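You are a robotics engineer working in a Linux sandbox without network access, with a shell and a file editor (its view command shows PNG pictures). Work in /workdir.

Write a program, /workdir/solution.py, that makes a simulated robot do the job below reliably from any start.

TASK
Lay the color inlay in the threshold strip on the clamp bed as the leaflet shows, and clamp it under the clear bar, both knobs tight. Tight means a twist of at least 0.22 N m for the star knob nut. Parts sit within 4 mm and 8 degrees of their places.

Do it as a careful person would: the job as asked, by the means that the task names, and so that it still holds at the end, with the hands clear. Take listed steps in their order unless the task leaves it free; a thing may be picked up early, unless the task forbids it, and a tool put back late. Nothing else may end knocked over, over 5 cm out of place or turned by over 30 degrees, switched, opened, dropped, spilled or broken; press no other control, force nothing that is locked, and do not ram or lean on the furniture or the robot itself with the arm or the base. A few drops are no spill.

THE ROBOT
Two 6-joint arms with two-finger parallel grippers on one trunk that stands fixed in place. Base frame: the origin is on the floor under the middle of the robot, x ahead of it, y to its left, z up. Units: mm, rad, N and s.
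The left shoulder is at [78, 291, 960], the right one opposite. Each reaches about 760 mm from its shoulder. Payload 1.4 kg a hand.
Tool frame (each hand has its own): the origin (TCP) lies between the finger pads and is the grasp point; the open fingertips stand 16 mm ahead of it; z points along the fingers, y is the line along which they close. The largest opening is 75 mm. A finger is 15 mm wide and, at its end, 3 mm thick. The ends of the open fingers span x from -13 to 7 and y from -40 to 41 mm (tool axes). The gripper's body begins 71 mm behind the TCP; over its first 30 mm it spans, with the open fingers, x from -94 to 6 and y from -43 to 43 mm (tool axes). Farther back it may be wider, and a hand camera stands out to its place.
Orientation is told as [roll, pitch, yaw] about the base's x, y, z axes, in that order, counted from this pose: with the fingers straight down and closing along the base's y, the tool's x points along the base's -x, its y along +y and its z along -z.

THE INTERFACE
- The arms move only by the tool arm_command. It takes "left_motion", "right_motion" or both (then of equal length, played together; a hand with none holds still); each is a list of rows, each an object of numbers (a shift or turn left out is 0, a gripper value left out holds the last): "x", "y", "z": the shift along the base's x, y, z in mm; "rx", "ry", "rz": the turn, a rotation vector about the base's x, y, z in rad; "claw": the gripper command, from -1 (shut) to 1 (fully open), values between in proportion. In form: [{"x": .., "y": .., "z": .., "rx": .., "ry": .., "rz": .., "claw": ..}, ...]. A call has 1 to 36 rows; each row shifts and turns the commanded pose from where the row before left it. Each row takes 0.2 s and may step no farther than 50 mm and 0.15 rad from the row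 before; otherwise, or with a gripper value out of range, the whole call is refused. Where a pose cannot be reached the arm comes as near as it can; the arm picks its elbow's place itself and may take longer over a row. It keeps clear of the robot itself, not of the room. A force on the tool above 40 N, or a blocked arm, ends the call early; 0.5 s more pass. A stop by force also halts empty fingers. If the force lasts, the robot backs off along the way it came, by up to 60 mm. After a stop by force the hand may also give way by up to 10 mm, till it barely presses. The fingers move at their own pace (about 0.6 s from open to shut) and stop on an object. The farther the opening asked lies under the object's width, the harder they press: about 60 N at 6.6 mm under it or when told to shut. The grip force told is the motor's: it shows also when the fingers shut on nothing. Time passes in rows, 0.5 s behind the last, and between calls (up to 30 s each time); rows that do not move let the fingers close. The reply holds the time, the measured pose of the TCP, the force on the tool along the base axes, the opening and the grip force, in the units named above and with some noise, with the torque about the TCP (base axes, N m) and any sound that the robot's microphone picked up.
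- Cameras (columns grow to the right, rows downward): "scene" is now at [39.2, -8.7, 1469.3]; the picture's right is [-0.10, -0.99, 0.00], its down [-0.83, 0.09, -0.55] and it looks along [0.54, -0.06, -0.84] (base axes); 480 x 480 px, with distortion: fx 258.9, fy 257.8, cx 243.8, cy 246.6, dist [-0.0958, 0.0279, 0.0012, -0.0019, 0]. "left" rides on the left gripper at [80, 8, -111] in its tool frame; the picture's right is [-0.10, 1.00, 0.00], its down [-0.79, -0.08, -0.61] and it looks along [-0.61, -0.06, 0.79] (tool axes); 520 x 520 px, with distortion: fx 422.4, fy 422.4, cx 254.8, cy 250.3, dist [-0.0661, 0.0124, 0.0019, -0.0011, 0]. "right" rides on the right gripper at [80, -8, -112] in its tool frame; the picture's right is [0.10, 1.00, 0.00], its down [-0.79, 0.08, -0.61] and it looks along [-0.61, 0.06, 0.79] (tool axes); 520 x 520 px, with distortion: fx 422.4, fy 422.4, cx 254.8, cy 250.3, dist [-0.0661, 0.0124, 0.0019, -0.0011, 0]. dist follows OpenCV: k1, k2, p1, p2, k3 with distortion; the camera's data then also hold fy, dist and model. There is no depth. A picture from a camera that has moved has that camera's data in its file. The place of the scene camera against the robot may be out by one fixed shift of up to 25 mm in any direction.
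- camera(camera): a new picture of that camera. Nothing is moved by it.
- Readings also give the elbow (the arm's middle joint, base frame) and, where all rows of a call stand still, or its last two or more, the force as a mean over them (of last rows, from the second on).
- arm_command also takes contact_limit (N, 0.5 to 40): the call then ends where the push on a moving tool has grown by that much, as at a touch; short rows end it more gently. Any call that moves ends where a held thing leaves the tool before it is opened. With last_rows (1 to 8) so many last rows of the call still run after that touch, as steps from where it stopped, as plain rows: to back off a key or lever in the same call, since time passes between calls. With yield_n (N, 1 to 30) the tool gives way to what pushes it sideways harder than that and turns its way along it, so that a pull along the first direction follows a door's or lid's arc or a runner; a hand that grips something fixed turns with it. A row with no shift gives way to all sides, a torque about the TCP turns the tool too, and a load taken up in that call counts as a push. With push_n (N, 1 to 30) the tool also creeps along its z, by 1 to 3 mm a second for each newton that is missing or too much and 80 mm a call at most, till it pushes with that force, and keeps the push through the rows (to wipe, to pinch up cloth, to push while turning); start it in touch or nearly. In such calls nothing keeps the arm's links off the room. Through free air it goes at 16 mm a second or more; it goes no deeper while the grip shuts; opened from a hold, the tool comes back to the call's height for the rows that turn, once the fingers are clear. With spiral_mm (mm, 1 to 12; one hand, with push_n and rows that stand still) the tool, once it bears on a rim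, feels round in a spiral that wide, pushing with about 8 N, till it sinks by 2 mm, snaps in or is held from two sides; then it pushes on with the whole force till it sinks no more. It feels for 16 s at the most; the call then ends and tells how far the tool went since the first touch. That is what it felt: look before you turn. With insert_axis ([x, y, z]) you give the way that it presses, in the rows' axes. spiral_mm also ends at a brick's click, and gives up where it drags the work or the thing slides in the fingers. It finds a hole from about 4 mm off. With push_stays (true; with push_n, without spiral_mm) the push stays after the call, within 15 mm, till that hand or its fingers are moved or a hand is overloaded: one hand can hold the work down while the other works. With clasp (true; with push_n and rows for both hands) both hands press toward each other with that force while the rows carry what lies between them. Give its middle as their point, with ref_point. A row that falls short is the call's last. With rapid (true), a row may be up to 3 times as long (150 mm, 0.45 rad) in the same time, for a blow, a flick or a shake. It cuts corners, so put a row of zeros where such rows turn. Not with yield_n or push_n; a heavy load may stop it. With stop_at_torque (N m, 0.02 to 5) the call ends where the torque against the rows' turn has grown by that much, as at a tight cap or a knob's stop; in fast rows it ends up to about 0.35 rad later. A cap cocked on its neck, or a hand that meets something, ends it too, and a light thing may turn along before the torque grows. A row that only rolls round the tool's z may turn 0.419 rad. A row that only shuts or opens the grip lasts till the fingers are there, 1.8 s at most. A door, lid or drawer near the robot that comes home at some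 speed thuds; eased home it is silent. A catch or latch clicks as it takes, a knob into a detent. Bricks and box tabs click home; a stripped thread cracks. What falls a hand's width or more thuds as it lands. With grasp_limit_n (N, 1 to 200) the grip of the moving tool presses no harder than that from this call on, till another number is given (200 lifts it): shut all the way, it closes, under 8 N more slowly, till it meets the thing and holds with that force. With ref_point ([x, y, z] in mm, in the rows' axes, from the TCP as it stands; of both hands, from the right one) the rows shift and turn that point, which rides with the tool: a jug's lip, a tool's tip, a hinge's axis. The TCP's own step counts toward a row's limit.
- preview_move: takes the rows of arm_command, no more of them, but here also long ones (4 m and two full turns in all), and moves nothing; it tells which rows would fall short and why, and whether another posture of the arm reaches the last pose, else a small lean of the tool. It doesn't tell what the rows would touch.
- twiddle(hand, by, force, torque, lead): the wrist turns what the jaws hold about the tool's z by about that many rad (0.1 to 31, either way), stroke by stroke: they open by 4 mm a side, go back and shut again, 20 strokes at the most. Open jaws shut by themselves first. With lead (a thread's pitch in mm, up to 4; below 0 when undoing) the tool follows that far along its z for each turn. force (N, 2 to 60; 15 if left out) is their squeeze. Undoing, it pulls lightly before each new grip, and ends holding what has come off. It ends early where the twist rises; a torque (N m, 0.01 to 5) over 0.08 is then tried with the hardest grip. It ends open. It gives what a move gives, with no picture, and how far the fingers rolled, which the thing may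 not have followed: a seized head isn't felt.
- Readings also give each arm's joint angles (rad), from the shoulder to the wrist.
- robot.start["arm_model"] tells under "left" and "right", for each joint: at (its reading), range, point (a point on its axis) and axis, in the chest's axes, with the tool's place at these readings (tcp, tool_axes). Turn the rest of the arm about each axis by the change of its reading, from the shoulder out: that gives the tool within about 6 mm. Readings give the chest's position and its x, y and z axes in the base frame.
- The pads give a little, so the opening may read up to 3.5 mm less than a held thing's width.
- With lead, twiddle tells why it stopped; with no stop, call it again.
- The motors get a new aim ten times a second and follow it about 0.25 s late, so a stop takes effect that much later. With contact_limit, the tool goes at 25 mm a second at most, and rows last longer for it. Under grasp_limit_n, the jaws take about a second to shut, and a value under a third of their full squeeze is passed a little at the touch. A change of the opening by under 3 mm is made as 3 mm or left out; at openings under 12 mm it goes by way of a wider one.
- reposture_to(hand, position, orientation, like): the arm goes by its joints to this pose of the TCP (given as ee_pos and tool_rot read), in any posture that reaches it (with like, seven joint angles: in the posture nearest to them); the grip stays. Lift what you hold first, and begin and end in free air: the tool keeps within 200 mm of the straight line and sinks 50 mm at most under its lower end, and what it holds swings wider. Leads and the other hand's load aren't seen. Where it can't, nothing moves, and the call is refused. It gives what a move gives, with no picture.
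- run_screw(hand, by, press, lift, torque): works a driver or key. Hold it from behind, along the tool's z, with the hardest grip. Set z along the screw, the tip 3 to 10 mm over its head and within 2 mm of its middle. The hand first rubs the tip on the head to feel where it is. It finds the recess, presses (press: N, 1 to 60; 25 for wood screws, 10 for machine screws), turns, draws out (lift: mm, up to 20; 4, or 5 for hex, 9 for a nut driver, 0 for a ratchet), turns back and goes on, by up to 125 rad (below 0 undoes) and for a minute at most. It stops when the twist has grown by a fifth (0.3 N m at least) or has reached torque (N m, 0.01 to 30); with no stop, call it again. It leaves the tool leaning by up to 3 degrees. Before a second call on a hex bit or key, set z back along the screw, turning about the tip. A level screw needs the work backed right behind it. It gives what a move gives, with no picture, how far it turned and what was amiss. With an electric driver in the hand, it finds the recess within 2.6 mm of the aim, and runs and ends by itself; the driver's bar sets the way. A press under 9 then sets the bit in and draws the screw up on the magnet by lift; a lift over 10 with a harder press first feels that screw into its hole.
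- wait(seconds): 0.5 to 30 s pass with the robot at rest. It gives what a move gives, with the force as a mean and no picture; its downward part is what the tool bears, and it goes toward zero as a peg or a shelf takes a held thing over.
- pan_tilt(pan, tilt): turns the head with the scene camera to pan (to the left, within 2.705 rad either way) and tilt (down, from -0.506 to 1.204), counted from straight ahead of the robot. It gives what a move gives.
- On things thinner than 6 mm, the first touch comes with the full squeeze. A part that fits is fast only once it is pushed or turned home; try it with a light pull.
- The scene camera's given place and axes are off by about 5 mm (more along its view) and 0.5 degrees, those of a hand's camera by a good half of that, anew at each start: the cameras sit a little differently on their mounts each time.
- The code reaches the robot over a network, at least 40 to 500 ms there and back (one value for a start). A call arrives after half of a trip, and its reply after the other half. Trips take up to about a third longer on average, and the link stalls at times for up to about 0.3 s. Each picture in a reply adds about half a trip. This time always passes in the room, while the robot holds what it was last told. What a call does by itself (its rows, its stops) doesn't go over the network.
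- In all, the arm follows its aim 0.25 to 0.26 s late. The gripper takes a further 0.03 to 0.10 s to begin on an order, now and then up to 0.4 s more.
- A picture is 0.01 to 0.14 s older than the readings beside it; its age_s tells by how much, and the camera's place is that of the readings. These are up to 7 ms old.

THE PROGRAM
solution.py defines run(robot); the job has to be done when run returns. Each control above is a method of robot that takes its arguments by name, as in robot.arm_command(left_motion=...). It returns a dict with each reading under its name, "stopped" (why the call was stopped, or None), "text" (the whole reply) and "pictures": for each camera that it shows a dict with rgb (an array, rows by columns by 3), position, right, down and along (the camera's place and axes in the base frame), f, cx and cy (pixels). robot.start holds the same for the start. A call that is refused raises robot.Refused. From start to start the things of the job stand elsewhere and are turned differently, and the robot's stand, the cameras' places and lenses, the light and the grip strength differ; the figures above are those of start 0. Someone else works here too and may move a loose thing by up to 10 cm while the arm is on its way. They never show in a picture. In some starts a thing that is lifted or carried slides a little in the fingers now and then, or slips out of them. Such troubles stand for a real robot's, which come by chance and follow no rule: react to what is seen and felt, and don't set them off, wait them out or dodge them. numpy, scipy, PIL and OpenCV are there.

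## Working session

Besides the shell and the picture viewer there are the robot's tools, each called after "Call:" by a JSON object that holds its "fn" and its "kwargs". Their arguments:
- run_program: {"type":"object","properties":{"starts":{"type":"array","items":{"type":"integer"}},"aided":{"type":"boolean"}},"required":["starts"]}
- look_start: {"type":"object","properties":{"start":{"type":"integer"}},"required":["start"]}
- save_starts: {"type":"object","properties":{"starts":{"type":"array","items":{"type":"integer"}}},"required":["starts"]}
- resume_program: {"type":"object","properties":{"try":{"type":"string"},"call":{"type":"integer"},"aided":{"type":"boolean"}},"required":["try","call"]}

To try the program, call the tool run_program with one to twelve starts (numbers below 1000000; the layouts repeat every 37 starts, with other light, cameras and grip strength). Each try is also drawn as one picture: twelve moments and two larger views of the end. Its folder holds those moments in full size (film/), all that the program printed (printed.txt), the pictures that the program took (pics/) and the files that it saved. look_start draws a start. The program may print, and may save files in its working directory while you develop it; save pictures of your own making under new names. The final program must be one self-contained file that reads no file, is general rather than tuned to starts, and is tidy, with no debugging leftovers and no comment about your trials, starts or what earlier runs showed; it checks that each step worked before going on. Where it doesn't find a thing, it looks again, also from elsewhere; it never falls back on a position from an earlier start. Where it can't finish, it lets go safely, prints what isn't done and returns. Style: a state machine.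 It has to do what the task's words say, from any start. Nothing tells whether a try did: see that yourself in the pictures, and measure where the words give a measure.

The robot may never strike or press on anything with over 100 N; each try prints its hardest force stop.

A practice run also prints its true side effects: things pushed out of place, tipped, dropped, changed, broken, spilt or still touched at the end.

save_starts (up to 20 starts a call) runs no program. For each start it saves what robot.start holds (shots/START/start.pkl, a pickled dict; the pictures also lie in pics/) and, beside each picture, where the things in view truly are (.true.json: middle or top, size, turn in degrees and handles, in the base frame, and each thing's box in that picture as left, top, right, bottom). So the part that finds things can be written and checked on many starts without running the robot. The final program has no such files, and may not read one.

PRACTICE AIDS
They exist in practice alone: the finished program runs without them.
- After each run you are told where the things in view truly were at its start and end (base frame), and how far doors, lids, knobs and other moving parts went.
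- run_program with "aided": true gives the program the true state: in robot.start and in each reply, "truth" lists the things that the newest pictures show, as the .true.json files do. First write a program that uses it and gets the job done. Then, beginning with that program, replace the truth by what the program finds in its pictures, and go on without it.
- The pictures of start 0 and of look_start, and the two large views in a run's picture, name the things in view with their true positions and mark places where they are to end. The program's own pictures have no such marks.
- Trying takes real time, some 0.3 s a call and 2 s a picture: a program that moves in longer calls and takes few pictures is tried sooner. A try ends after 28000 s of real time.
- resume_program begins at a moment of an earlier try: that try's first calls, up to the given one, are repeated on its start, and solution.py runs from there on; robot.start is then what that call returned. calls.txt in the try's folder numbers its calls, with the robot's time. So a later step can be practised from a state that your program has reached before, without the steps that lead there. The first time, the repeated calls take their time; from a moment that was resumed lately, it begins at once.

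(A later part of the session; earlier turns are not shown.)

View /tmp/m.png

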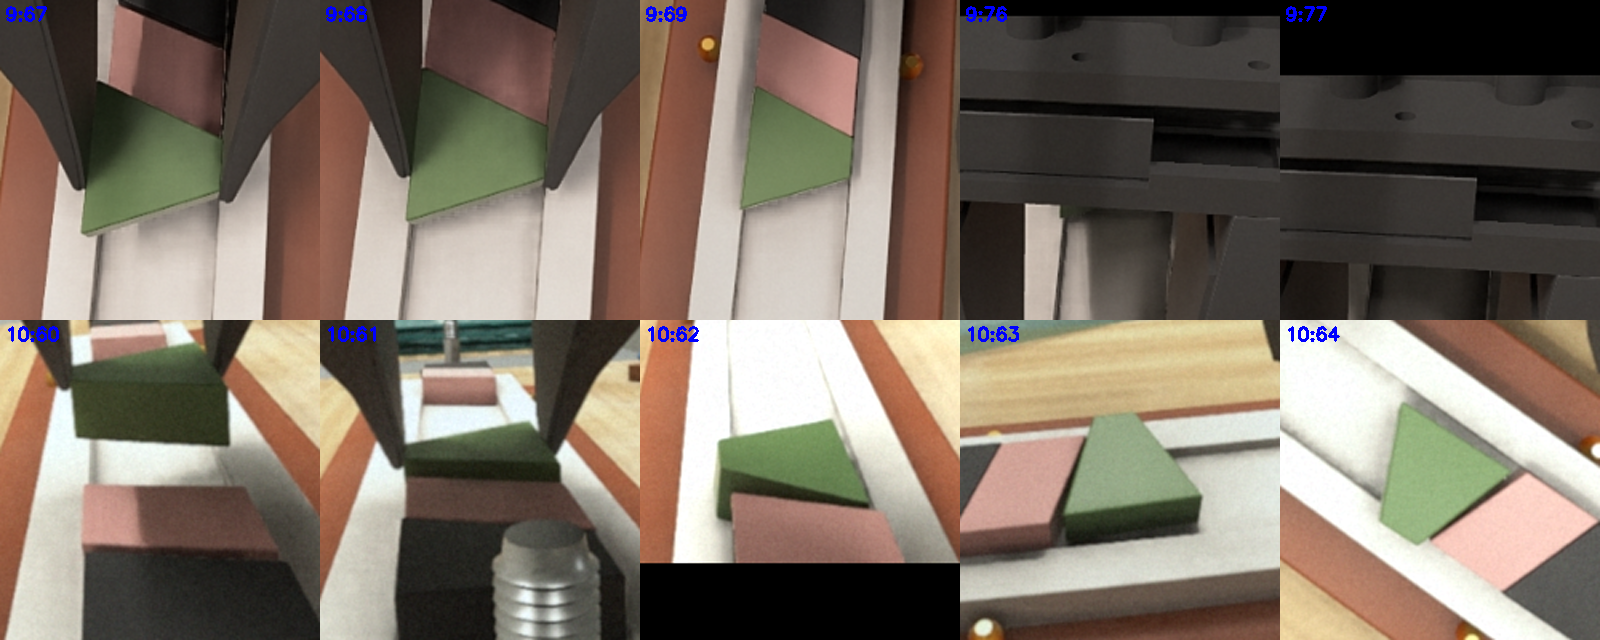

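```bash
cd /workdir && mkdir -p bak/05 && cp -r src bak/05/ && cp solution.py bak/05/ && wc -l src/*.py && cat src/00_head.py src/10_geom.py src/20_arm.py
```

```text
    14 src/00_head.py
   179 src/10_geom.py
   320 src/20_arm.py
   123 src/30_view.py
   156 src/40_things.py
   126 src/50_fit.py
   321 src/55_find.py
   378 src/60_bench.py
   209 src/70_plan.py
   350 src/80_work.py
   178 src/82_clasp.py
    87 src/85_screw.py
   185 src/90_job.py
  2626 total
"""Lays the colour inlay in the threshold strip and clamps it under the clear bar."""

import collections
import enum
import functools
import itertools
import math

import cv2
import numpy as np
from scipy.optimize import least_squares
from scipy.spatial import ConvexHull
from scipy.spatial.transform import Rotation

# ----------------------------------------------------------------- geometry

UP = np.array([0.0, 0.0, 1.0])
FINGERS_DOWN = np.diag([-1.0, 1.0, -1.0])


def spin(axis, angle):
    """The rotation about axis 0, 1 or 2; an array of angles gives an array of rotations."""
    R = np.zeros(np.shape(angle) + (3, 3))
    i, j = (axis + 1) % 3, (axis + 2) % 3
    R[..., axis, axis] = 1
    R[..., i, i] = R[..., j, j] = np.cos(angle)
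    R[..., j, i] = np.sin(angle)
    R[..., i, j] = -R[..., j, i]
    return R


def rot_x(angle):
    return spin(0, angle)


def rot_y(angle):
    return spin(1, angle)


def rot_z(angle):
    return spin(2, angle)


def rot_exp(v):
    v = np.asarray(v, float)
    angle = np.linalg.norm(v, axis=-1)[..., None, None]
    K = np.cross(np.eye(3), v[..., None, :])
    return np.eye(3) + np.sinc(angle / math.pi) * K + np.sinc(angle / math.tau) ** 2 / 2 * K @ K


def rot_log(R):
    return Rotation.from_matrix(R.reshape(-1, 3, 3)).as_rotvec().reshape(R.shape[:-1])


def unit(v):
    v = np.asarray(v, float)
    return v / (np.linalg.norm(v, axis=-1, keepdims=True) + 1e-12)


def wrap(a, period=math.tau):
    return (a + period / 2) % period - period / 2


def pose(p=(0, 0, 0), R=np.eye(3)):
    T = np.zeros(np.broadcast_shapes(np.shape(p)[:-1], np.shape(R)[:-2]) + (4, 4))
    T[..., :3, 3], T[..., :3, :3], T[..., 3, 3] = p, R, 1
    return T


def inverse(T):
    R = np.swapaxes(T[..., :3, :3], -1, -2)
    return pose(-(R @ T[..., :3, 3:])[..., 0], R)


def apply(T, points):
    moved = np.asarray(points, float) @ np.swapaxes(T[..., :3, :3], -1, -2)
    return moved + (T[:3, 3] if T.ndim == 2 else T[..., None, :3, 3])


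def shifted(T, d):
    return pose(T[..., :3, 3] + d, T[..., :3, :3])


def nudged(T, x):
    """T shifted by x[:3] and turned by x[3:] about its own origin, in the parent's axes."""
    return pose(T[..., :3, 3] + x[..., :3], rot_exp(x[..., 3:]) @ T[..., :3, :3])


def offset(T, origin):
    """The x for which nudged(origin, x) is T."""
    turn = rot_log(T[..., :3, :3] @ np.swapaxes(origin[..., :3, :3], -1, -2))
    return np.concatenate([T[..., :3, 3] - origin[..., :3, 3], turn], axis=-1)


def distance(A, B):
    x = offset(A, B)
    return np.linalg.norm(x[:3]), np.linalg.norm(x[3:])


def heading(T):
    return math.atan2(T[1, 0], T[0, 0])


def tilt(T):
    return math.acos(np.clip(T[2, 2], -1, 1))


def attitude(yaw, lean=0.0, roll=0.0):
    """Hand turned by yaw, leaning about its closing axis, which roll takes out of level."""
    return rot_z(yaw) @ rot_x(roll) @ rot_y(lean) @ FINGERS_DOWN


def grid(*axes):
    """Every combination of the given values, as one flat array for each axis."""
    return [a.ravel() for a in np.meshgrid(*axes, indexing="ij")]


def degrees(first, last, step):
    return np.radians(np.arange(first, last + step / 2, step))


def in_batches(function, poses, size):
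    """One number for each pose, worked out for so many poses at a time."""
    flat = poses.reshape(-1, 4, 4)
    return np.concatenate([function(some) for some in np.array_split(flat, 1 + len(flat) // size)]).reshape(poses.shape[:-2])


def lowest(R, points):
    """The height of the lowest of the points, turned by each of many rotations."""
    return functools.reduce(np.minimum, (R[..., 2, :] @ point for point in points[ConvexHull(points).vertices]))


def logistic(x):
    return 1 / (1 + np.exp(-np.clip(x, -30, 30)))


class Solid:
    """A convex body with points sampled along its edges, from a least radius outward."""

    def __init__(self, corners, spacing=2.0, fillet=0.0, beyond=0.0):
        hull = ConvexHull(corners)
        self.corners = hull.points[hull.vertices]
        self.fillet = fillet
        planes = []
        for e in hull.equations:
            if not any(e[:3] @ p[:3] > 0.99999 for p in planes):
                planes.append(e)
        self.planes = np.array(planes)
        on = abs(self.corners @ self.planes[:, :3].T + self.planes[:, 3]) < 0.02
        rows = []
        for i, j in itertools.combinations(range(len(self.corners)), 2):
            faces = np.nonzero(on[i] & on[j])[0]
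            if len(faces) == 2:
                a, d = self.corners[i], self.corners[j] - self.corners[i]
                count = max(1, int(np.linalg.norm(d) / spacing))
                normals = self.planes[faces, :3].ravel()
                rows += [np.r_[a + d * k / (count + 1), unit(d), normals, np.linalg.norm(d) / count]
                         for k in range(1, count + 1)]
        rows = np.array([row for row in rows if math.hypot(*row[:2]) >= beyond])
        self.points, self.tangents, self.face_a, self.face_b, self.lengths = np.split(rows, [3, 6, 9, 12], axis=1)

    def hollowed(self):
        """Turns the edges into those of a recess of this shape, open at the top."""
        level = abs(self.tangents[:, 2]) < 0.5
        self.points, self.tangents, self.lengths = self.points[level], self.tangents[level], self.lengths[level]
        self.face_a = -(self.face_a + self.face_b)[level] * (1, 1, 0)
        self.face_b = 0 * self.face_a + UP
        return self

    def hides(self, eye, points, margin=0.0):
        """Whether the sight lines from eye to the points pass through the body (its own frame)."""
        grown = self.planes[:, 3] - self.fillet - margin
        start = self.planes[:, :3] @ eye + grown
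        rate = (points - eye) @ self.planes[:, :3].T
        t = -start / np.where(abs(rate) < 1e-9, 1e-9, rate)
        enter = np.where(rate < 0, t, 0).max(axis=1)
        leave = np.where(rate >= 0, t, 1).min(axis=1)
        return enter < leave


def prism(outline, low, high):
    return [(x, y, z) for x, y in outline for z in (low, high)]


def box(length, width, low, high):
    return prism([(i * length / 2, j * width / 2) for i in (-1, 1) for j in (-1, 1)], low, high)


def lathe(profile, centre=(0, 0), sides=16):
    turns = np.arange(sides) * 2 * math.pi / sides
    return [(centre[0] + r * math.cos(a), centre[1] + r * math.sin(a), z) for r, z in profile for a in turns]




# ----------------------------------------------------------------- the arms

UPPER_ARM, FOREARM, FOREARM_BEND = 264.0, math.hypot(245, 60), math.atan2(60, 245)
SHOULDER_LINK, WRIST_LINK = 20.0, 74.0
TCP_FROM_WRIST = np.array([43.8, 0.0, 166.3])
JOINT_LOW = np.array([-2.583, -1.536, 0.035, -1.536, 0.035, -2.059])
JOINT_HIGH = np.array([3.019, 2.059, 2.7, 1.536, 3.107, 2.059])
FRICTION = np.array([2.8, 7.0, 3.5, 4.5, 4.5, 4.0]) / 1000
MOST_SAG = np.array([20.0, 50.0, 50.0, 80.0, 80.0, 80.0]) / 1000
STIFFNESS = np.array([80.0, 80.0, 80.0, 10.0, 10.0, 10.0]) * 1000
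FULL_OPENING = 75.0
UNMODELLED = np.diag(np.array([0.4, 0.4, 0.4, 0.001, 0.001, 0.001]) ** 2)


class Setback(Exception):
    """A step did not work out; the state machine decides how to go on."""


def shoulder(side):
    return np.array([60.0, -300.0 * side, 960.0])


def forward(side, q):
    """Tool poses in the base frame for joint angles q (the six that move)."""
    swing, lift, elbow, wrist, sideways, roll = np.moveaxis(q, -1, 0)
    tip, fore = lift + elbow + wrist - math.pi, lift + elbow - FOREARM_BEND
    out = SHOULDER_LINK + UPPER_ARM * np.sin(lift) + FOREARM * np.sin(fore) - WRIST_LINK * np.sin(tip)
    up = UPPER_ARM * np.cos(lift) + FOREARM * np.cos(fore) - WRIST_LINK * np.cos(tip)
    R = rot_z(side * swing) @ rot_y(tip) @ rot_x(side * (math.pi / 2 - sideways)) @ rot_z(-side * roll)
    R = R @ FINGERS_DOWN
    p = np.stack([out * np.cos(swing), side * out * np.sin(swing), up], axis=-1)
    return pose(p + shoulder(side) + R @ TCP_FROM_WRIST, R)


def backward(side, T):
    """Joint angles for tool poses, and how far the elbow is from stretched out, in mm."""
    w = T[..., :3, 3] - T[..., :3, :3] @ TCP_FROM_WRIST - shoulder(side)
    swing = np.arctan2(w[..., 1], w[..., 0])
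    R = rot_z(-swing) @ T[..., :3, :3]
    tip, sideways = np.arctan2(-R[..., 0, 2], -R[..., 2, 2]), np.arcsin(np.clip(R[..., 1, 2], -1, 1))
    R = rot_x(-sideways) @ rot_y(-tip) @ R @ FINGERS_DOWN
    out = np.hypot(w[..., 0], w[..., 1]) - SHOULDER_LINK + WRIST_LINK * np.sin(tip)
    up = w[..., 2] + WRIST_LINK * np.cos(tip)
    span = np.hypot(out, up)
    bend = np.arccos(np.clip((span ** 2 - UPPER_ARM ** 2 - FOREARM ** 2) / (2 * UPPER_ARM * FOREARM), -1, 1))
    lift = np.arctan2(out, up) - np.arctan2(FOREARM * np.sin(bend), UPPER_ARM + FOREARM * np.cos(bend))
    elbow = bend + FOREARM_BEND
    roll = -side * np.arctan2(R[..., 1, 0], R[..., 0, 0])
    q = [side * swing, lift, elbow, tip + math.pi - lift - elbow, math.pi / 2 - side * sideways, roll]
    return np.stack(q, axis=-1), UPPER_ARM + FOREARM - span


def gravity_torques(side, q):
    """Rough torques of the arm's own weight on its joints, in N m."""
    swing, lift, elbow, wrist, sideways, roll = np.moveaxis(q, -1, 0)
    tip = lift + elbow + wrist - math.pi
    upper, fore = UPPER_ARM * np.sin(lift), FOREARM * np.sin(lift + elbow - FOREARM_BEND)
    bent = rot_y(tip) @ rot_x(side * (math.pi / 2 - sideways))
    R = bent @ rot_z(-side * roll) @ FINGERS_DOWN
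    hand = R @ np.array([20.0, 0.0, 60.0])
    moment = np.cross(hand, -0.9 * UP)
    at_wrist = 0.9 * hand[..., 0] - 1.15 * WRIST_LINK * np.sin(tip)
    at_elbow = at_wrist + 2.0 * fore
    torques = [0 * swing, at_elbow + 3.3 * upper, at_elbow, at_wrist,
               -side * (moment * bent[..., 0]).sum(-1), side * (moment * R[..., 2]).sum(-1)]
    return np.stack(torques, axis=-1) / 102


class Calibration:
    """Where a hand truly is on the bench, given its joint readings; learnt from pictures.

    The unknowns are the joints' zero errors, their sag under load and their play, small
    displacements of the arm's foot and of the hand on the wrist, and a smooth drift of the hand's
    place with the posture, which is largest where the elbow is nearly straight.
    """

    ZERO, SAG, PLAY, FOOT, FLANGE, DRIFT = (slice(6 * k, 6 * k + 6 if k < 5 else None) for k in range(6))
    SPREAD = np.r_[[0.03] * 6, 1e-6, 0.003, 0.003, 0.015, 0.02, 0.02, 0.002, [0.0007] * 5,
                   [18.0] * 3, [0.012] * 3, [1.0] * 3, [0.004] * 3,
                   np.outer([1.5] * 6 + [0], [1, 1, 1]).ravel() + np.r_[[0] * 18, 6, 1, 2]]

    def __init__(self, side, base):
        self.side, self.base = side, base
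        self.x = np.zeros(len(self.SPREAD))
        self.covariance = np.diag(self.SPREAD ** 2)
        self.sightings = []
        self.slack = np.zeros(6)
        self.last_miss = np.eye(4)

    def moved(self, change):
        """Follows each joint through its play, from -1 to 1."""
        self.slack = np.clip(self.slack + change / 0.004, -1, 1)

    def modelled(self, q, slack, x):
        straight = np.logaddexp(0, (0.98 - q[..., 2:3]) / 0.04) * 0.1
        shapes = np.concatenate([q - (0.2, 0.8, 1.0, 1.1, 1.57, 0.0), straight], axis=-1) * (1, 1, 1, 1, 1, 0.3, 1)
        drift = (shapes[..., None] * x[..., self.DRIFT].reshape(*x.shape[:-1], 7, 3)).sum(axis=-2)
        true = q + x[..., self.ZERO] + x[..., self.SAG] * gravity_torques(self.side, q) + x[..., self.PLAY] * slack
        T = shifted(forward(self.side, true), (rot_z(self.side * q[..., 0]) @ drift[..., None])[..., 0])
        foot = pose(shoulder(self.side))
        return self.base @ nudged(foot, x[..., self.FOOT]) @ inverse(foot) @ T @ nudged(np.eye(4), x[..., self.FLANGE])

    def slopes(self, q, slack):
        steps = self.SPREAD * 1e-3
        T = self.modelled(q[:, None], slack[:, None], self.x + np.diag(steps))
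        return np.swapaxes(offset(T, self.modelled(q, slack, self.x)[:, None]), 1, 2) / steps

    def tool(self, q):
        return self.modelled(q, self.slack, self.x) @ self.last_miss

    def joints(self, T, margin=0.08):
        """The readings at which the tool is truly at T, and whether the arm gets there with a margin to its stops."""
        told = inverse(self.base) @ T
        for _ in range(4):
            q, spare = backward(self.side, told)
            told = forward(self.side, q) @ inverse(self.tool(q)) @ T
        q, spare = backward(self.side, told)
        inside = np.all((q > JOINT_LOW + margin) & (q < JOINT_HIGH - margin), axis=-1)
        return q, inside & (spare > 0.5 + 40 * margin)

    def noise(self, J):
        loose = J[..., self.ZERO] * (0.0015, 0.0005, 0.0005, 0.0015, 0.0012, 0.0012)
        return loose @ np.swapaxes(loose, -1, -2) + UNMODELLED

    def doubt(self, q):
        J = self.slopes(q[None], self.slack[None])[0]
        return J @ self.covariance @ J.T + self.noise(J)

    def learn(self, q, T, information):
        """Takes in that the tool was seen at T."""
        noise = self.noise(self.slopes(q[None], self.slack[None])[0])
        weight = np.linalg.inv(np.eye(6) + information @ noise) @ information
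        self.sightings.append((q, self.slack, T, (weight + weight.T) / 2))
        Q, slack, seen, W = (np.array(column) for column in zip(*self.sightings[-120:]))
        prior = np.diag(self.SPREAD ** -2.0)
        for _ in range(3):
            J, e = self.slopes(Q, slack), offset(self.modelled(Q, slack, self.x), seen)
            trust = 1 / (1 + np.einsum("ni,nij,nj->n", e, W, e) / 40)
            JW = np.swapaxes(J, 1, 2) @ W * trust[:, None, None]
            self.covariance = np.linalg.inv(prior + (JW @ J).sum(axis=0))
            self.x = self.x - self.covariance @ (prior @ self.x + np.einsum("naj,nj->a", JW, e))
        self.last_miss = inverse(self.modelled(q, self.slack, self.x)) @ T


def between(a, b, shares):
    return np.add(a, np.outer(shares, np.subtract(b, a)))


def eased(count):
    """Shares of a way for count rows, with a gentle start and end."""
    speed = np.minimum(1, np.minimum(np.arange(1, count + 1), np.arange(count, 0, -1)) / 3)
    return np.cumsum(speed) / speed.sum()


class Lag:
    """By how much each joint stays behind its aim, learnt from the moves through free air.

    There is a sag that changes slowly with posture and load, and a drag against the way that the
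    joint last went, which grows up to the joint's friction.
    """

    def __init__(self):
        self.sag, self.friction, self.drag = np.zeros(6), FRICTION, np.zeros(6)
        self.covariance = np.array([np.diag([0.003, friction / 2]) ** 2 for friction in FRICTION])

    def follow(self, change):
        self.drag = np.clip(self.drag + change, -self.friction, self.friction)
        self.covariance[:, 0, 0] += 2e-5 * abs(change).max()

    def load_changed(self):
        self.covariance[:, 0, 0] += 0.015 ** 2

    def unload(self):
        self.sag = np.zeros(6)
        self.load_changed()

    def learn(self, lag):
        share = self.drag / self.friction
        slope = np.c_[np.ones(6), share]
        spread = (self.covariance * slope[:, None]).sum(axis=2)
        gain = spread / ((spread * slope).sum(axis=1, keepdims=True) + 0.002 ** 2)
        self.covariance -= gain[:, :, None] * spread[:, None]
        self.covariance += np.diag([0.0008, 0.0002]) ** 2
        sag, friction = gain.T * (lag - self.sag - self.drag)
        self.sag = np.clip(self.sag + sag, -MOST_SAG, MOST_SAG)
        self.friction = np.clip(self.friction + friction, FRICTION / 3, FRICTION * 3)
        self.drag = share * self.friction


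def play(parts, rest=1, opening=None, **options):
    """Sends one arm, or both together, through their aims, which are joint angles."""
    motions = {arm.name + "_motion": arm.rows(aims, rest) for arm, aims in parts.items()}
    for rows in motions.values():
        if opening is not None:
            rows[0]["claw"] = float(np.clip(2 * opening / FULL_OPENING - 1, -1, 1))
    for first in range(0, len(rows), 36):
        some = {name: rows[first:first + 36] for name, rows in motions.items()}
        reply = next(iter(parts)).robot.arm_command(**some, **options)
        for arm in parts:
            arm.read(reply)
        if reply["stopped"] or "hand out of reach" in reply["text"]:
            for arm in parts:
                arm.aim, arm.lag.drag = arm.q, np.zeros(6)
                arm.lag.load_changed()
            raise Setback(f"a move was {reply['stopped'] or 'cut short'}")


class Arm:
    """Moves one arm through true poses on the bench, making up for the lag of its joints."""

    def __init__(self, robot, name):
        self.robot, self.name = robot, name
        self.side = 1 if name == "right" else -1
        self.model, self.lag = Calibration(self.side, np.eye(4)), Lag()
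        self.q = np.delete(robot.start[name + "_joint angles"], 2)
        self.read(robot.start)
        self.aim = self.q
        self.told_mount = inverse(forward(self.side, self.q)) @ View(robot.start["pictures"][name]).told
        self.mount = self.told_mount
        self.held = self.in_hand = None

    def read(self, reply):
        R = Rotation.from_euler("xyz", reply[self.name + "_tool_rot"]).as_matrix()
        q = backward(self.side, pose(reply[self.name + "_ee_pos"], R @ FINGERS_DOWN))[0]
        self.model.moved(q - self.q)
        self.q = q
        self.opening = float(reply[self.name + "_grip_width"])
        self.moment = np.array(reply[self.name + "_moment"], float)
        trace(self, reply)  #dbg

    @property
    def tool(self):
        return self.model.tool(self.q)

    def joints(self, poses):
        q, reachable = self.model.joints(poses, 0.0)
        if not reachable.all():
            raise Setback(f"the {self.name} arm does not reach there")
        return q

    def rows(self, aims, rest):
        """The rows of a call that goes through the aims, which are joint angles, and then stands still."""
        aims = np.array([self.aim, *aims, *[aims[-1] if len(aims) else self.aim] * rest])
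        for change in np.diff(aims, axis=0):
            self.lag.follow(change)
        self.aim, poses = aims[-1], forward(self.side, aims)
        return [dict(zip(("x", "y", "z", "rx", "ry", "rz"), map(float, step))) for step in offset(poses[1:], poses[:-1])]

    def play(self, aims, rest=1, opening=None, **options):
        play({self: aims}, rest, opening, **options)

    def sampled(self, way, step):
        """As few points on way(shares), a curve of joint angles, as the step in mm allows."""
        for count in itertools.count(2):
            aims = way(np.r_[0, eased(count)])
            x = offset(forward(self.side, aims[1:]), forward(self.side, aims[:-1]))
            if np.linalg.norm(x[:, :3], axis=1).max() < step and np.linalg.norm(x[:, 3:], axis=1).max() < min(0.12, step / 80):
                return aims[1:]

    def sweep(self, way, step=42.0, opening=None):
        self.play(self.sampled(way, step), 2, opening)
        self.lag.learn(self.aim - self.q)

    def slopes(self, q):
        """How the fingertips shift and turn with each joint."""
        tips = forward(self.side, q + 1e-5 * np.eye(7, 6)) @ pose(FINGER_LENGTH * UP)
        return offset(tips[:6], tips[6]) / 1e-5

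    def way_to(self, T, step, force=(0, 0, 0)):
        """Aims that take up the joints' friction and then lead to the true pose T, to push there with a force."""
        end = self.joints(T)
        drag = self.lag.friction * np.clip((end - self.q) / 0.002, -1, 1)
        start = self.aim - self.lag.drag + drag
        end = end + self.lag.sag + drag + self.slopes(end)[:, :3] @ force / STIFFNESS
        return [start, *self.sampled(lambda shares: between(start, end, shares), step)]

    def move(self, T, step=6.0, opening=None):
        """A short, fine move through free air."""
        self.play(self.way_to(T, step), 1, opening)
        self.lag.learn(self.aim - self.q)
        log("     move", show(offset(self.tool, T)), "sag", self.lag.sag * 1000, self.lag.friction * 1000)  #dbg

    def settle(self, T, within=0.7, axes=(1, 1, 0.5), tries=4):
        for _ in range(tries):
            self.move(T)
            error = offset(self.tool, T)
            if np.linalg.norm(error[:3] * axes) < within and np.linalg.norm(error[3:]) < 0.012:
                return
        if np.linalg.norm(error[:3]) > 6:
            self.lag.unload()
            raise Setback(f"something is in the way of the {self.name} hand")

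    def press(self, T, force=(0, 0, 0), step=3.0):
        """Heads for T, where the hand is to meet something and push on it; returns how far it ends from T."""
        self.play(self.way_to(T, step, force), 2)
        log("     press", show(offset(self.tool, T)))  #dbg
        return offset(self.tool, T)

    def way_along(self, poses, forces):
        """Aims that lead the tool through true poses, a row for each, pushing with one force or one for each."""
        joints = self.joints(poses)
        drags = self.lag.friction * np.clip(np.gradient(joints, axis=0) / 0.002, -1, 1)
        forces = np.broadcast_to(forces, (len(joints), 3))
        return joints + self.lag.sag + drags + [self.slopes(q)[:, :3] @ f / STIFFNESS for q, f in zip(joints, forces)]

    def follow(self, poses, forces=(0, 0, 0), rest=1):
        self.play(self.way_along(poses, forces), rest)

    def relax(self, opening=None):
        """Takes the strain out of the joints, so that the hand stays put when it then lets go."""
        self.play(between(self.aim, self.q + self.lag.sag, (0.5, 1)))
        self.lag.drag = np.zeros(6)
        if opening is not None:
            self.play([], opening=opening, grasp_limit_n=200)

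    def set_opening(self, opening, force=200):
        self.play([], opening=opening, grasp_limit_n=force)
        self.play([], rest=2)
```

```bash
cd /workdir && cat src/30_view.py src/40_things.py src/50_fit.py
```

```text
# ----------------------------------------------------------------- pictures

TINT = np.array([-0.837, -0.546, 0.0])


def hues(colour):
    """Red and blue against green, and the brightness of green, all as logarithms."""
    logs = np.log(colour + 4)
    return np.stack([logs[..., 0] - logs[..., 1], logs[..., 2] - logs[..., 1], logs[..., 1]], axis=-1)


class View:
    """One picture, with the pose of its camera and the pixels that the hand leaves free."""

    def __init__(self, picture, T=None):
        self.image = picture["rgb"].astype(np.float32)
        self.size = self.image.shape[1::-1]
        self.focal = np.array([picture["f"], picture.get("fy", picture["f"])], float)
        self.centre = np.array([picture["cx"], picture["cy"]], float)
        self.dist = np.array(picture.get("dist", np.zeros(5)), float)
        u, _, vt = np.linalg.svd(np.array([picture["right"], picture["down"], picture["along"]], float).T)
        self.told = pose(picture["position"], u @ vt)
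        self.T = self.told if T is None else T
        self.free = np.ones(self.image.shape[:2], np.uint8)
        self.wood, self.untinted, self.glare = None, 0.0, 255.0

    def tint(self, colours):
        """The green that the clear bar adds to both wood and table; where red is overexposed, it is feigned."""
        return (hues(colours) @ TINT - self.untinted) * (colours[..., 0] < self.glare)

    def pixels(self, local):
        """Pixels of points in the camera's frame; those out of sight land far outside."""
        depth = np.maximum(local[..., 2], 1e-3)
        x, y = np.clip(local[..., 0] / depth, -1.6, 1.6), np.clip(local[..., 1] / depth, -1.6, 1.6)
        k1, k2, p1, p2, k3 = self.dist
        r2 = x * x + y * y
        k = 1 + r2 * (k1 + r2 * (k2 + r2 * k3))
        bent = [x * k + 2 * p1 * x * y + p2 * (r2 + 2 * x * x), y * k + p1 * (r2 + 2 * y * y) + 2 * p2 * x * y]
        return np.stack(bent, axis=-1) * self.focal + self.centre

    def project(self, points):
        return self.pixels(apply(inverse(self.T), points))

    def rays(self, pixels):
        """Sight lines in the camera's frame, scaled to a depth of one."""
        K = np.array([[self.focal[0], 0, self.centre[0]], [0, self.focal[1], self.centre[1]], [0, 0, 1]])
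        flat = cv2.undistortPoints(np.array(pixels, float).reshape(-1, 1, 2), K, self.dist).reshape(-1, 2)
        return np.c_[flat, np.ones(len(flat))]

    def on_level(self, pixels, z):
        d = self.rays(pixels) @ self.T[:3, :3].T
        return self.T[:3, 3] + d * ((z - self.T[2, 3]) / np.minimum(d[:, 2], -1e-3))[:, None]

    def is_free(self, pixels, border=4):
        u, v = np.moveaxis(np.rint(pixels).astype(int), -1, 0)
        inside = (u >= border) & (v >= border) & (u < self.size[0] - border) & (v < self.size[1] - border)
        return inside & (self.free[v * inside, u * inside] > 0)

    def sample(self, pixels, image=None):
        at = np.asarray(pixels, np.float32)
        image = self.image if image is None else image
        return cv2.remap(image, at[..., 0], at[..., 1], cv2.INTER_LINEAR, borderMode=cv2.BORDER_REPLICATE)


def edge_points(solid, eye, creases=False, grazing=0.0):
    """The outline of a solid as seen from eye: points, tangents and outward directions.

    A face that is turned to the eye by less than grazing mirrors what is round it, and counts as hidden.
    """
    sight = unit(solid.points - eye)
    least, most = np.sort([-(face * sight).sum(1) for face in (solid.face_a, solid.face_b)], axis=0)
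    keep = (most > grazing) & ((least <= grazing) | creases & (least > 0.15))
    out = unit(np.cross(solid.tangents, sight))
    out *= np.where((out * (solid.face_a + solid.face_b)).sum(1) < 0, -1, 1)[:, None]
    points = solid.points + solid.fillet * out
    return points[keep], solid.tangents[keep], out[keep]


def find_edges(view, T, points, tangents, out, reach, likeness=None, gap=2.5):
    """Searches across each model edge point for the picture's edge.

    Returns the points that were in sight, the lines found (in the camera's frame, scaled so that
    line . point / depth is a distance in pixels) and the strength of each edge.
    """
    M = inverse(view.T) @ T
    at = view.pixels(apply(M, points))
    along = unit(view.pixels(apply(M, points + 0.2 * tangents)) - at)
    across = along[:, ::-1] * [1, -1]
    across *= np.where((across * (view.pixels(apply(M, points + 0.2 * out)) - at)).sum(1) < 0, -1, 1)[:, None]
    seen = view.is_free(at) & (apply(M, points)[:, 2] > 20)
    if not seen.any():
        return np.zeros((0, 3)), np.zeros((0, 3)), np.zeros(0)
    points, at, along, across = points[seen], at[seen], along[seen], across[seen]
    pad = int(2 * gap)
    steps = np.arange(-int(2 * reach) - pad, int(2 * reach) + pad + 1) / 2
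    probes = at[:, None] + steps[:, None] * across[:, None]
    profile = sum(view.sample(probes + k * along[:, None]) for k in (-1.5, -0.5, 0.5, 1.5)) / 4
    n = len(steps)
    slope = np.linalg.norm(profile[:, pad + 2:n - pad + 2] - profile[:, pad - 2:n - pad - 2], axis=2)
    score = np.minimum(slope, 40 + 0.15 * slope) * view.is_free(probes[:, pad:-pad], 2)
    if likeness is not None:
        score = score * likeness(profile[:, :-2 * pad], profile[:, 2 * pad:])
    score[:, 1:-1] *= (slope[:, 1:-1] >= slope[:, :-2]) & (slope[:, 1:-1] >= slope[:, 2:])
    steps = steps[pad:-pad]
    best = 1 + np.argmax((score * np.exp(-0.5 * (steps / reach) ** 2))[:, 1:-1], axis=1)
    rows = np.arange(len(best))
    before, peak, after = (slope[rows, best + k] for k in (-1, 0, 1))
    fine = np.clip(0.25 * (before - after) / np.minimum(before - 2 * peak + after, -1e-6), -0.25, 0.25)
    found = at + (steps[best] + fine)[:, None] * across
    lines = np.cross(view.rays(found), view.rays(found + along))
    lines *= view.focal[0] / np.linalg.norm(lines[:, :2], axis=1, keepdims=True)
    return points, lines, score[rows, best]


def edge_errors(M, points, lines):
    """Pixel distances of model points from their lines, and the derivatives by nudged(M, x)."""
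    arm = points @ M[:3, :3].T
    local = arm + M[:3, 3]
    errors = (lines * local).sum(1) / local[:, 2]
    slope = (lines - errors[:, None] * UP) / local[:, 2:]
    return errors, np.c_[slope, np.cross(arm, slope)]




# ----------------------------------------------------------------- the things of the job
# The bench frame has the base's axes, and its origin on the board under the middle of the bed.
# Each thing's own frame has its length along x and its origin in the middle of its underside.

BOARD_HEIGHT, TABLE = 752.0, -12.0
BED_TOP, STUD_TOP, STUD_PLACE, STUD_RADIUS = 20.0, 60.3, 152.3, 4.0
STRIP_SIZE, GROOVE_SIZE = (264.0, 56.0, 12.0), (241.4, 30.6, 3.0)
GROOVE_FLOOR = STRIP_SIZE[2] - GROOVE_SIZE[2]
BAR_SIZE = (336.0, 34.0, 12.0)
PIECE_WIDTH, PIECE_HEIGHT, JOINT = 29.6, 12.1, 0.2
KNOB_HEIGHT, HUB_HEIGHT, HUB_RADIUS, LOBE_RADIUS, PITCH = 23.0, 11.3, 9.7, 19.4, 1.25
ACROSS = pose(R=rot_z(-math.pi / 2))
HALF_TURN = pose(R=rot_z(math.pi))

BED = Solid(box(92.5, 340.8, 3.4, BED_TOP - 1.8), 4.0, fillet=1.8)
BOARD = Solid(np.add(box(310.0, 800.0, TABLE, 0.0), (-20, 0, 0)), 6.0)
PINS = [Solid(lathe([(4, BED_TOP), (4, BED_TOP + 4.5), (2, BED_TOP + 7.8)], centre), 1.5)
        for centre in [(0, 136.9), (0, -136.9), *itertools.product((-32.7, 32.7), (-95.2, 95.2))]]
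STUDS = [Solid(lathe([(STUD_RADIUS, BED_TOP), (STUD_RADIUS, STUD_TOP - 1.5), (3, STUD_TOP)], (0, y)), 2.0)
         for y in (STUD_PLACE, -STUD_PLACE)]

# The leaflet's pattern, in the order of laying: for the left half of the groove, each piece's
# middle and the ends of its far and near sides. The right half is the same, turned half round.
PATTERN = [
    ("black", -105, (-15, 15), (-15, 3)),
    ("pink", -84, (-6, 18), (-18, 6)),
    ("green", -60, (-6, 6), (-18, 18)),
    ("brown", -36, (-18, 18), (-6, 6)),
    ("blue", -12, (-6, 18), (-18, 6)),
]

# Hues of level faces against the board's wood, and what is added on a side, over wood or table.
HUES = {
    "wood": (0, 0, -0.1), "shaded wood": (0.04, -0.12, -0.9), "table": (-0.15, 0.23, -0.15),
    "orange": (0.55, -0.4, -0.5), "white": (-0.13, 0.22, 0.3), "black": (-0.11, 0.21, -0.8),
    "pink": (0.1, 0.19, 0.0), "green": (-0.27, -0.12, -0.12), "brown": (0.2, -0.02, -0.45),
    "blue": (-0.36, 0.46, -0.26),
}
SHADES = np.array([(0.15, -0.2, -0.85), (0.02, -0.03, -0.85)])
HUE_WEIGHTS = np.array([1.0, 1.0, 0.3])


Jaw = collections.namedtuple("Jaw", "axis centre half_height shifts skews fit_to_lay")


class Kind:
    """The shape and colour of a loose part, the ways in which it can lie and the ways to grip it."""

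    def __init__(self, name, colour, solids, downs, period, jaws, force):
        self.name, self.colour, self.solids, self.period = name, colour, solids, period
        self.jaws, self.force = jaws, force
        self.corners = np.vstack([solid.corners for solid in solids])
        self.height = self.corners[:, 2].max()
        self.radius = np.linalg.norm(self.corners[:, :2], axis=1).max()
        self.long, self.middle = self.radius > 50, self.height / 2 * UP
        self.rim = np.vstack([self.corners, *(solid.points for solid in solids)])
        self.surface = np.vstack([self.corners[::1 + len(self.corners) // 20], self.rim[len(self.corners)::3]])
        self.edged = solids
        turns = np.cross(downs, -UP) + (1e-9, 0, 0)
        self.rests = rot_exp(unit(turns) * np.arccos(unit(downs) @ -UP)[:, None])
        ups = self.rests[:, 2]
        self.crowns = self.middle + 0.9 * ups * (ups @ (self.corners - self.middle).T).max(axis=1, keepdims=True)

    def likeness(self, colours, wood):
        """From 0 to 1, how well the colours suit some face of this kind."""
        off, misfits = (hues(colours) - wood - HUES[self.colour]) * HUE_WEIGHTS, []
        for shade in SHADES * HUE_WEIGHTS:
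            depth = np.clip(off @ shade / (shade @ shade), -0.2, 1.3)
            misfits.append(((off - depth[..., None] * shade) ** 2).sum(-1))
        return np.exp(-(np.minimum(*misfits) / 0.17 ** 2) ** 2)


class Piece(Kind):
    def __init__(self, colour, middle, far, near):
        half, level = PIECE_WIDTH / 2, PIECE_HEIGHT / 2
        outline = np.array([(far[0], half), (far[1], half), (near[1], -half), (near[0], -half)], float)
        outline[:, 0] += JOINT * np.array([1, -1, -1, 1])
        sides = unit((np.roll(outline, -1, axis=0) - outline) @ [(0, 1, 0), (-1, 0, 0)])
        period = math.pi if far[0] == -near[1] else math.tau
        centre = np.r_[max(far[0], near[0]) + min(far[1], near[1]), 0, 2 * level] / 2
        jaws = [Jaw(sides[0], centre, level, (-2.5, 0, 2.5), (0, 12, -12, 22, -22), True),
                Jaw(unit(sides[1] - sides[3]), centre * (0.5, 1, 1), level, (0,), (0, 12, -12), False),
                Jaw(UP, centre, 12, (0,), (0, 15, -15, 30, -30), False)]
        solid = Solid(prism(outline, 0, PIECE_HEIGHT), 3.0)
        super().__init__(colour + " piece", colour, [solid], [-UP, UP, *sides], period, jaws, 14)
        outward = (GROOVE_SIZE[0] - 240) / 2 + 2 * JOINT * (middle + 120) / 24
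        seat = pose((middle - outward, 0, GROOVE_FLOOR))
        self.seats = [seat, HALF_TURN @ seat]
        self.slant = (far[0] - near[0]) / (2 * half)


class Knob(Kind):
    def __init__(self):
        turns = degrees(-20, 20, 8)
        lobe = (LOBE_RADIUS - 1.9 + 1.9 * np.cos(6 * turns))[:, None] * np.stack([np.cos(turns), np.sin(turns)], axis=1)
        pair = np.array(prism([*lobe, *-lobe], HUB_HEIGHT, KNOB_HEIGHT - 1.1))
        star = [Solid(pair @ rot_z(turn), 4.0, beyond=16.3) for turn in degrees(0, 120, 60)]
        hub = Solid(lathe([(HUB_RADIUS, 0), (HUB_RADIUS, KNOB_HEIGHT)], sides=12), 30.0)
        jaws = [Jaw(rot_z(turn)[:, 0], (HUB_HEIGHT + 2) * UP, 6, (0,), (0, 12, -12), True) for turn in degrees(30, 150, 60)]
        downs = [-UP, UP, (0, 1, 0), (0, 0.88, -0.47)]
        super().__init__("knob", "black", [*star, hub], downs, math.pi / 3, jaws, 20)
        self.edged = star


class Slab(Kind):
    def __init__(self, name, colour, size, skews):
        jaws = [Jaw(np.eye(3)[1], size[2] / 2 * UP, size[2] / 2, np.arange(-120, 121, 20), skews, True)]
        super().__init__(name, colour, [Solid(box(*size[:2], 0, size[2]), 3.0)], [-UP], math.pi, jaws, 60)
        self.size = size


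class Strip(Slab):
    def __init__(self):
        super().__init__("strip", "white", STRIP_SIZE, (0, 8, -8))
        (length, width, height), (long, wide, _) = STRIP_SIZE, GROOVE_SIZE
        rims = [np.add(box(length, (width - wide) / 2, 0, height), (0, k * (width + wide) / 4, 0)) for k in (1, -1)]
        rims += [np.add(box((length - long) / 2, width, 0, height), (k * (length + long) / 4, 0, 0)) for k in (1, -1)]
        self.edged = [self.solids[0], Solid(box(long, wide, GROOVE_FLOOR, height), 3.1).hollowed()]
        self.solids = [Solid(corners, 1e3) for corners in (box(length, width, 0, GROOVE_FLOOR), *rims)]


class Thing:
    """A loose part, with its pose on the bench where that is known.

    A laid piece has a seat in the strip's frame, and was last seen short of that by a gap.
    """

    def __init__(self, kind):
        self.kind, self.T, self.last_place, self.laid = kind, None, None, False
        self.seat, self.gap = np.eye(4), 0.0

    def forget(self):
        if self.T is not None:
            self.last_place = self.middle
        self.T, self.laid = None, False

    @property
    def middle(self):
        return apply(self.T, self.kind.middle)


PIECES = [Piece(*row) for row in PATTERN]
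KNOB, STRIP, BAR = Knob(), Strip(), Slab("bar", None, BAR_SIZE, range(-30, 31, 6))

# One finger, with y counted outward from its pad.
FINGER_OUTER = np.array([[5.64, 3.22, 13.17], [5.84, 7.55, -11.96], [6.13, 24.87, -53.99]])
FINGER_INNER = np.array([[-7.49, -0.52, 12.38], [-51.3, 2.24, -35.8]])
FINGER_TIP = np.array([[4.22, 0.21, 16.97], [4.92, 2.03, 18.02]])
FINGER_LENGTH, HEEL = 17.0, (-93.0, 0.0, -54.0)


def both_fingers(points, opening):
    points = np.asarray(points, float) + (0, opening / 2, 0)
    return points, points * (1, -1, 1)


# ----------------------------------------------------------------- fitting shapes to pictures

Fit = collections.namedtuple("Fit", "T information share count")


def spread(*sigmas):
    return np.diag(np.array(sigmas, float) ** 2)


def in_axes(R, doubt):
    return np.kron(np.eye(2), R) @ doubt @ np.kron(np.eye(2), R.T)


def narrowing(reach):
    return [*np.geomspace(reach, 2, 1 + int(math.log2(reach))), 2]


def fit_edges(views, T, outline, doubt, reaches, centre=None):
    """Moves a shape from pose T until its outline lies on the edges in the pictures.

    outline(view, eye, reach) yields (points, tangents, outward directions, likeness) in the shape's
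    frame. doubt is the covariance of the pose about centre. The share of the fit is the part of
    the outline in sight that found its edge.
    """
    centre, prior = T if centre is None else centre, np.linalg.inv(doubt)
    information, share, count = np.zeros((6, 6)), 0.0, 0
    for reach in reaches:
        matches, expected = [], 0
        for view in views:
            eye = apply(inverse(T), view.T[:3, 3])
            for points, tangents, out, likeness in outline(view, eye, reach):
                points, lines, strength = find_edges(view, T, points, tangents, out, reach, likeness)
                expected += len(points)
                matches.append((view.T, points[strength > 6], lines[strength > 6]))
        if sum(len(points) for _, points, _ in matches) < 6:
            return Fit(T, np.zeros((6, 6)), 0.0, 0)
        for _ in range(4):
            errors, slopes = [], []
            for camera, points, lines in matches:
                e, J = edge_errors(inverse(camera) @ T, points, lines)
                errors.append(e)
                slopes.append(J @ np.kron(np.eye(2), camera[:3, :3].T))
            e, J = np.concatenate(errors), np.vstack(slopes)
            w = 1 / (1 + (e / max(0.6, reach / 3)) ** 2) / max(1.8, reach / 3) ** 2
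            information = J.T @ (J * w[:, None])
            T = nudged(T, -np.linalg.solve(information + prior, J.T @ (w * e) + prior @ offset(T, centre)))
        count = int((abs(e) < 1.2).sum())
        share = count / expected
    return Fit(T, information, share, count)


DIRECTIONS = np.stack([np.cos(degrees(0, 345, 15)), np.sin(degrees(0, 345, 15))])


def extent(points):
    """How far a cloud of picture points reaches in each direction."""
    return (points @ DIRECTIONS).max(axis=-2)


class Blob:
    """A patch of one colour, by its extent on the camera's undistorted picture plane."""

    def __init__(self, view, mask):
        contour = max(cv2.findContours(mask, cv2.RETR_EXTERNAL, cv2.CHAIN_APPROX_NONE)[0], key=len)
        self.view, self.mask, self.area = view, mask, int(mask.sum())
        rim = contour[:, 0].astype(float)
        reach = view.rays(rim)[:, :2] @ DIRECTIONS * view.focal[0]
        self.extent = reach.max(axis=0) + 0.4
        self.whole = view.is_free(rim[reach.argmax(axis=0)] + 3 * DIRECTIONS.T, 1)
        self.middle = np.argwhere(mask).mean(axis=0)[::-1]

    def errors(self, corners, T):
        """By how many pixels the shape at T oversteps the patch; where that is cut off, only falling short counts."""
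        local = apply(inverse(self.view.T) @ T, corners)
        over = extent(local[..., :2] / np.maximum(local[..., 2:], 10)) * self.view.focal[0] - self.extent
        return np.where(self.whole, over, np.minimum(over, 0))

    def fit(self, corners, T, doubt):
        root = np.linalg.cholesky(doubt)

        def residuals(z):
            return np.r_[self.errors(corners, nudged(T, root @ z)) / 1.5, z]

        best = least_squares(residuals, np.zeros(6), loss="soft_l1", max_nfev=25)
        return nudged(T, root @ best.x), best.cost


def blobs(view, mask, smallest):
    mask = cv2.morphologyEx(mask.astype(np.uint8) & view.free, cv2.MORPH_OPEN, np.ones((3, 3), np.uint8))
    count, labels, stats, _ = cv2.connectedComponentsWithStats(mask, connectivity=4)
    found = [Blob(view, (labels == k).astype(np.uint8)) for k in range(1, count) if stats[k, 4] >= smallest]
    return sorted(found, key=lambda blob: -blob.area)


def finger_outline(opening):
    shares = np.linspace(0.15, 0.85, 12)
    edges = [(*FINGER_OUTER[:2], (0, 1, 0), shares), (*FINGER_OUTER[1:], (0, 1, 0), shares),
             (*FINGER_INNER, (0, -1, 0), shares), (*FINGER_TIP, (0, 0, 1), (0.4, 0.6))]
    points = np.vstack([between(a, b, s) for a, b, _, s in edges])
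    tangents = np.vstack([np.tile(unit(b - a), (len(s), 1)) for a, b, _, s in edges])
    out = np.vstack([np.tile(o, (len(s), 1)) for _, _, o, s in edges])

    def darker_inside(inside, outside):
        return np.clip((outside.sum(-1) - inside.sum(-1)) / 150, 0, 1) * (inside.max(-1) < 110)

    parts = [np.vstack(both_fingers(a, w)) for a, w in ((points, opening), (tangents, 0), (out, 0))]
    return lambda view, eye, reach: [(*parts, darker_inside)]


def find_mount(arm, picture):
    """Where the camera sits on the hand, from where it sees the open fingers."""
    view = View(picture, np.eye(4))
    doubt = spread(3, 3, 3, 0.002, 0.002, 0.002)
    fit = fit_edges([view], inverse(arm.told_mount), finger_outline(arm.opening), doubt, (22, 14, 8, 4, 3))
    return inverse(fit.T), fit.share


def hide_fingers(view, arm):
    covered = np.zeros_like(view.free)
    finger = np.vstack([FINGER_TIP, FINGER_OUTER, [(6, 32, -70), (-60, 2, -60)], FINGER_INNER[::-1]])
    for corners in both_fingers(finger, arm.opening):
        cv2.fillPoly(covered, [np.int32(view.pixels(apply(inverse(arm.mount), corners)))], 1)
    covered[372:] = 1
    view.free = 1 - cv2.dilate(covered, np.ones((9, 9), np.uint8))
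```

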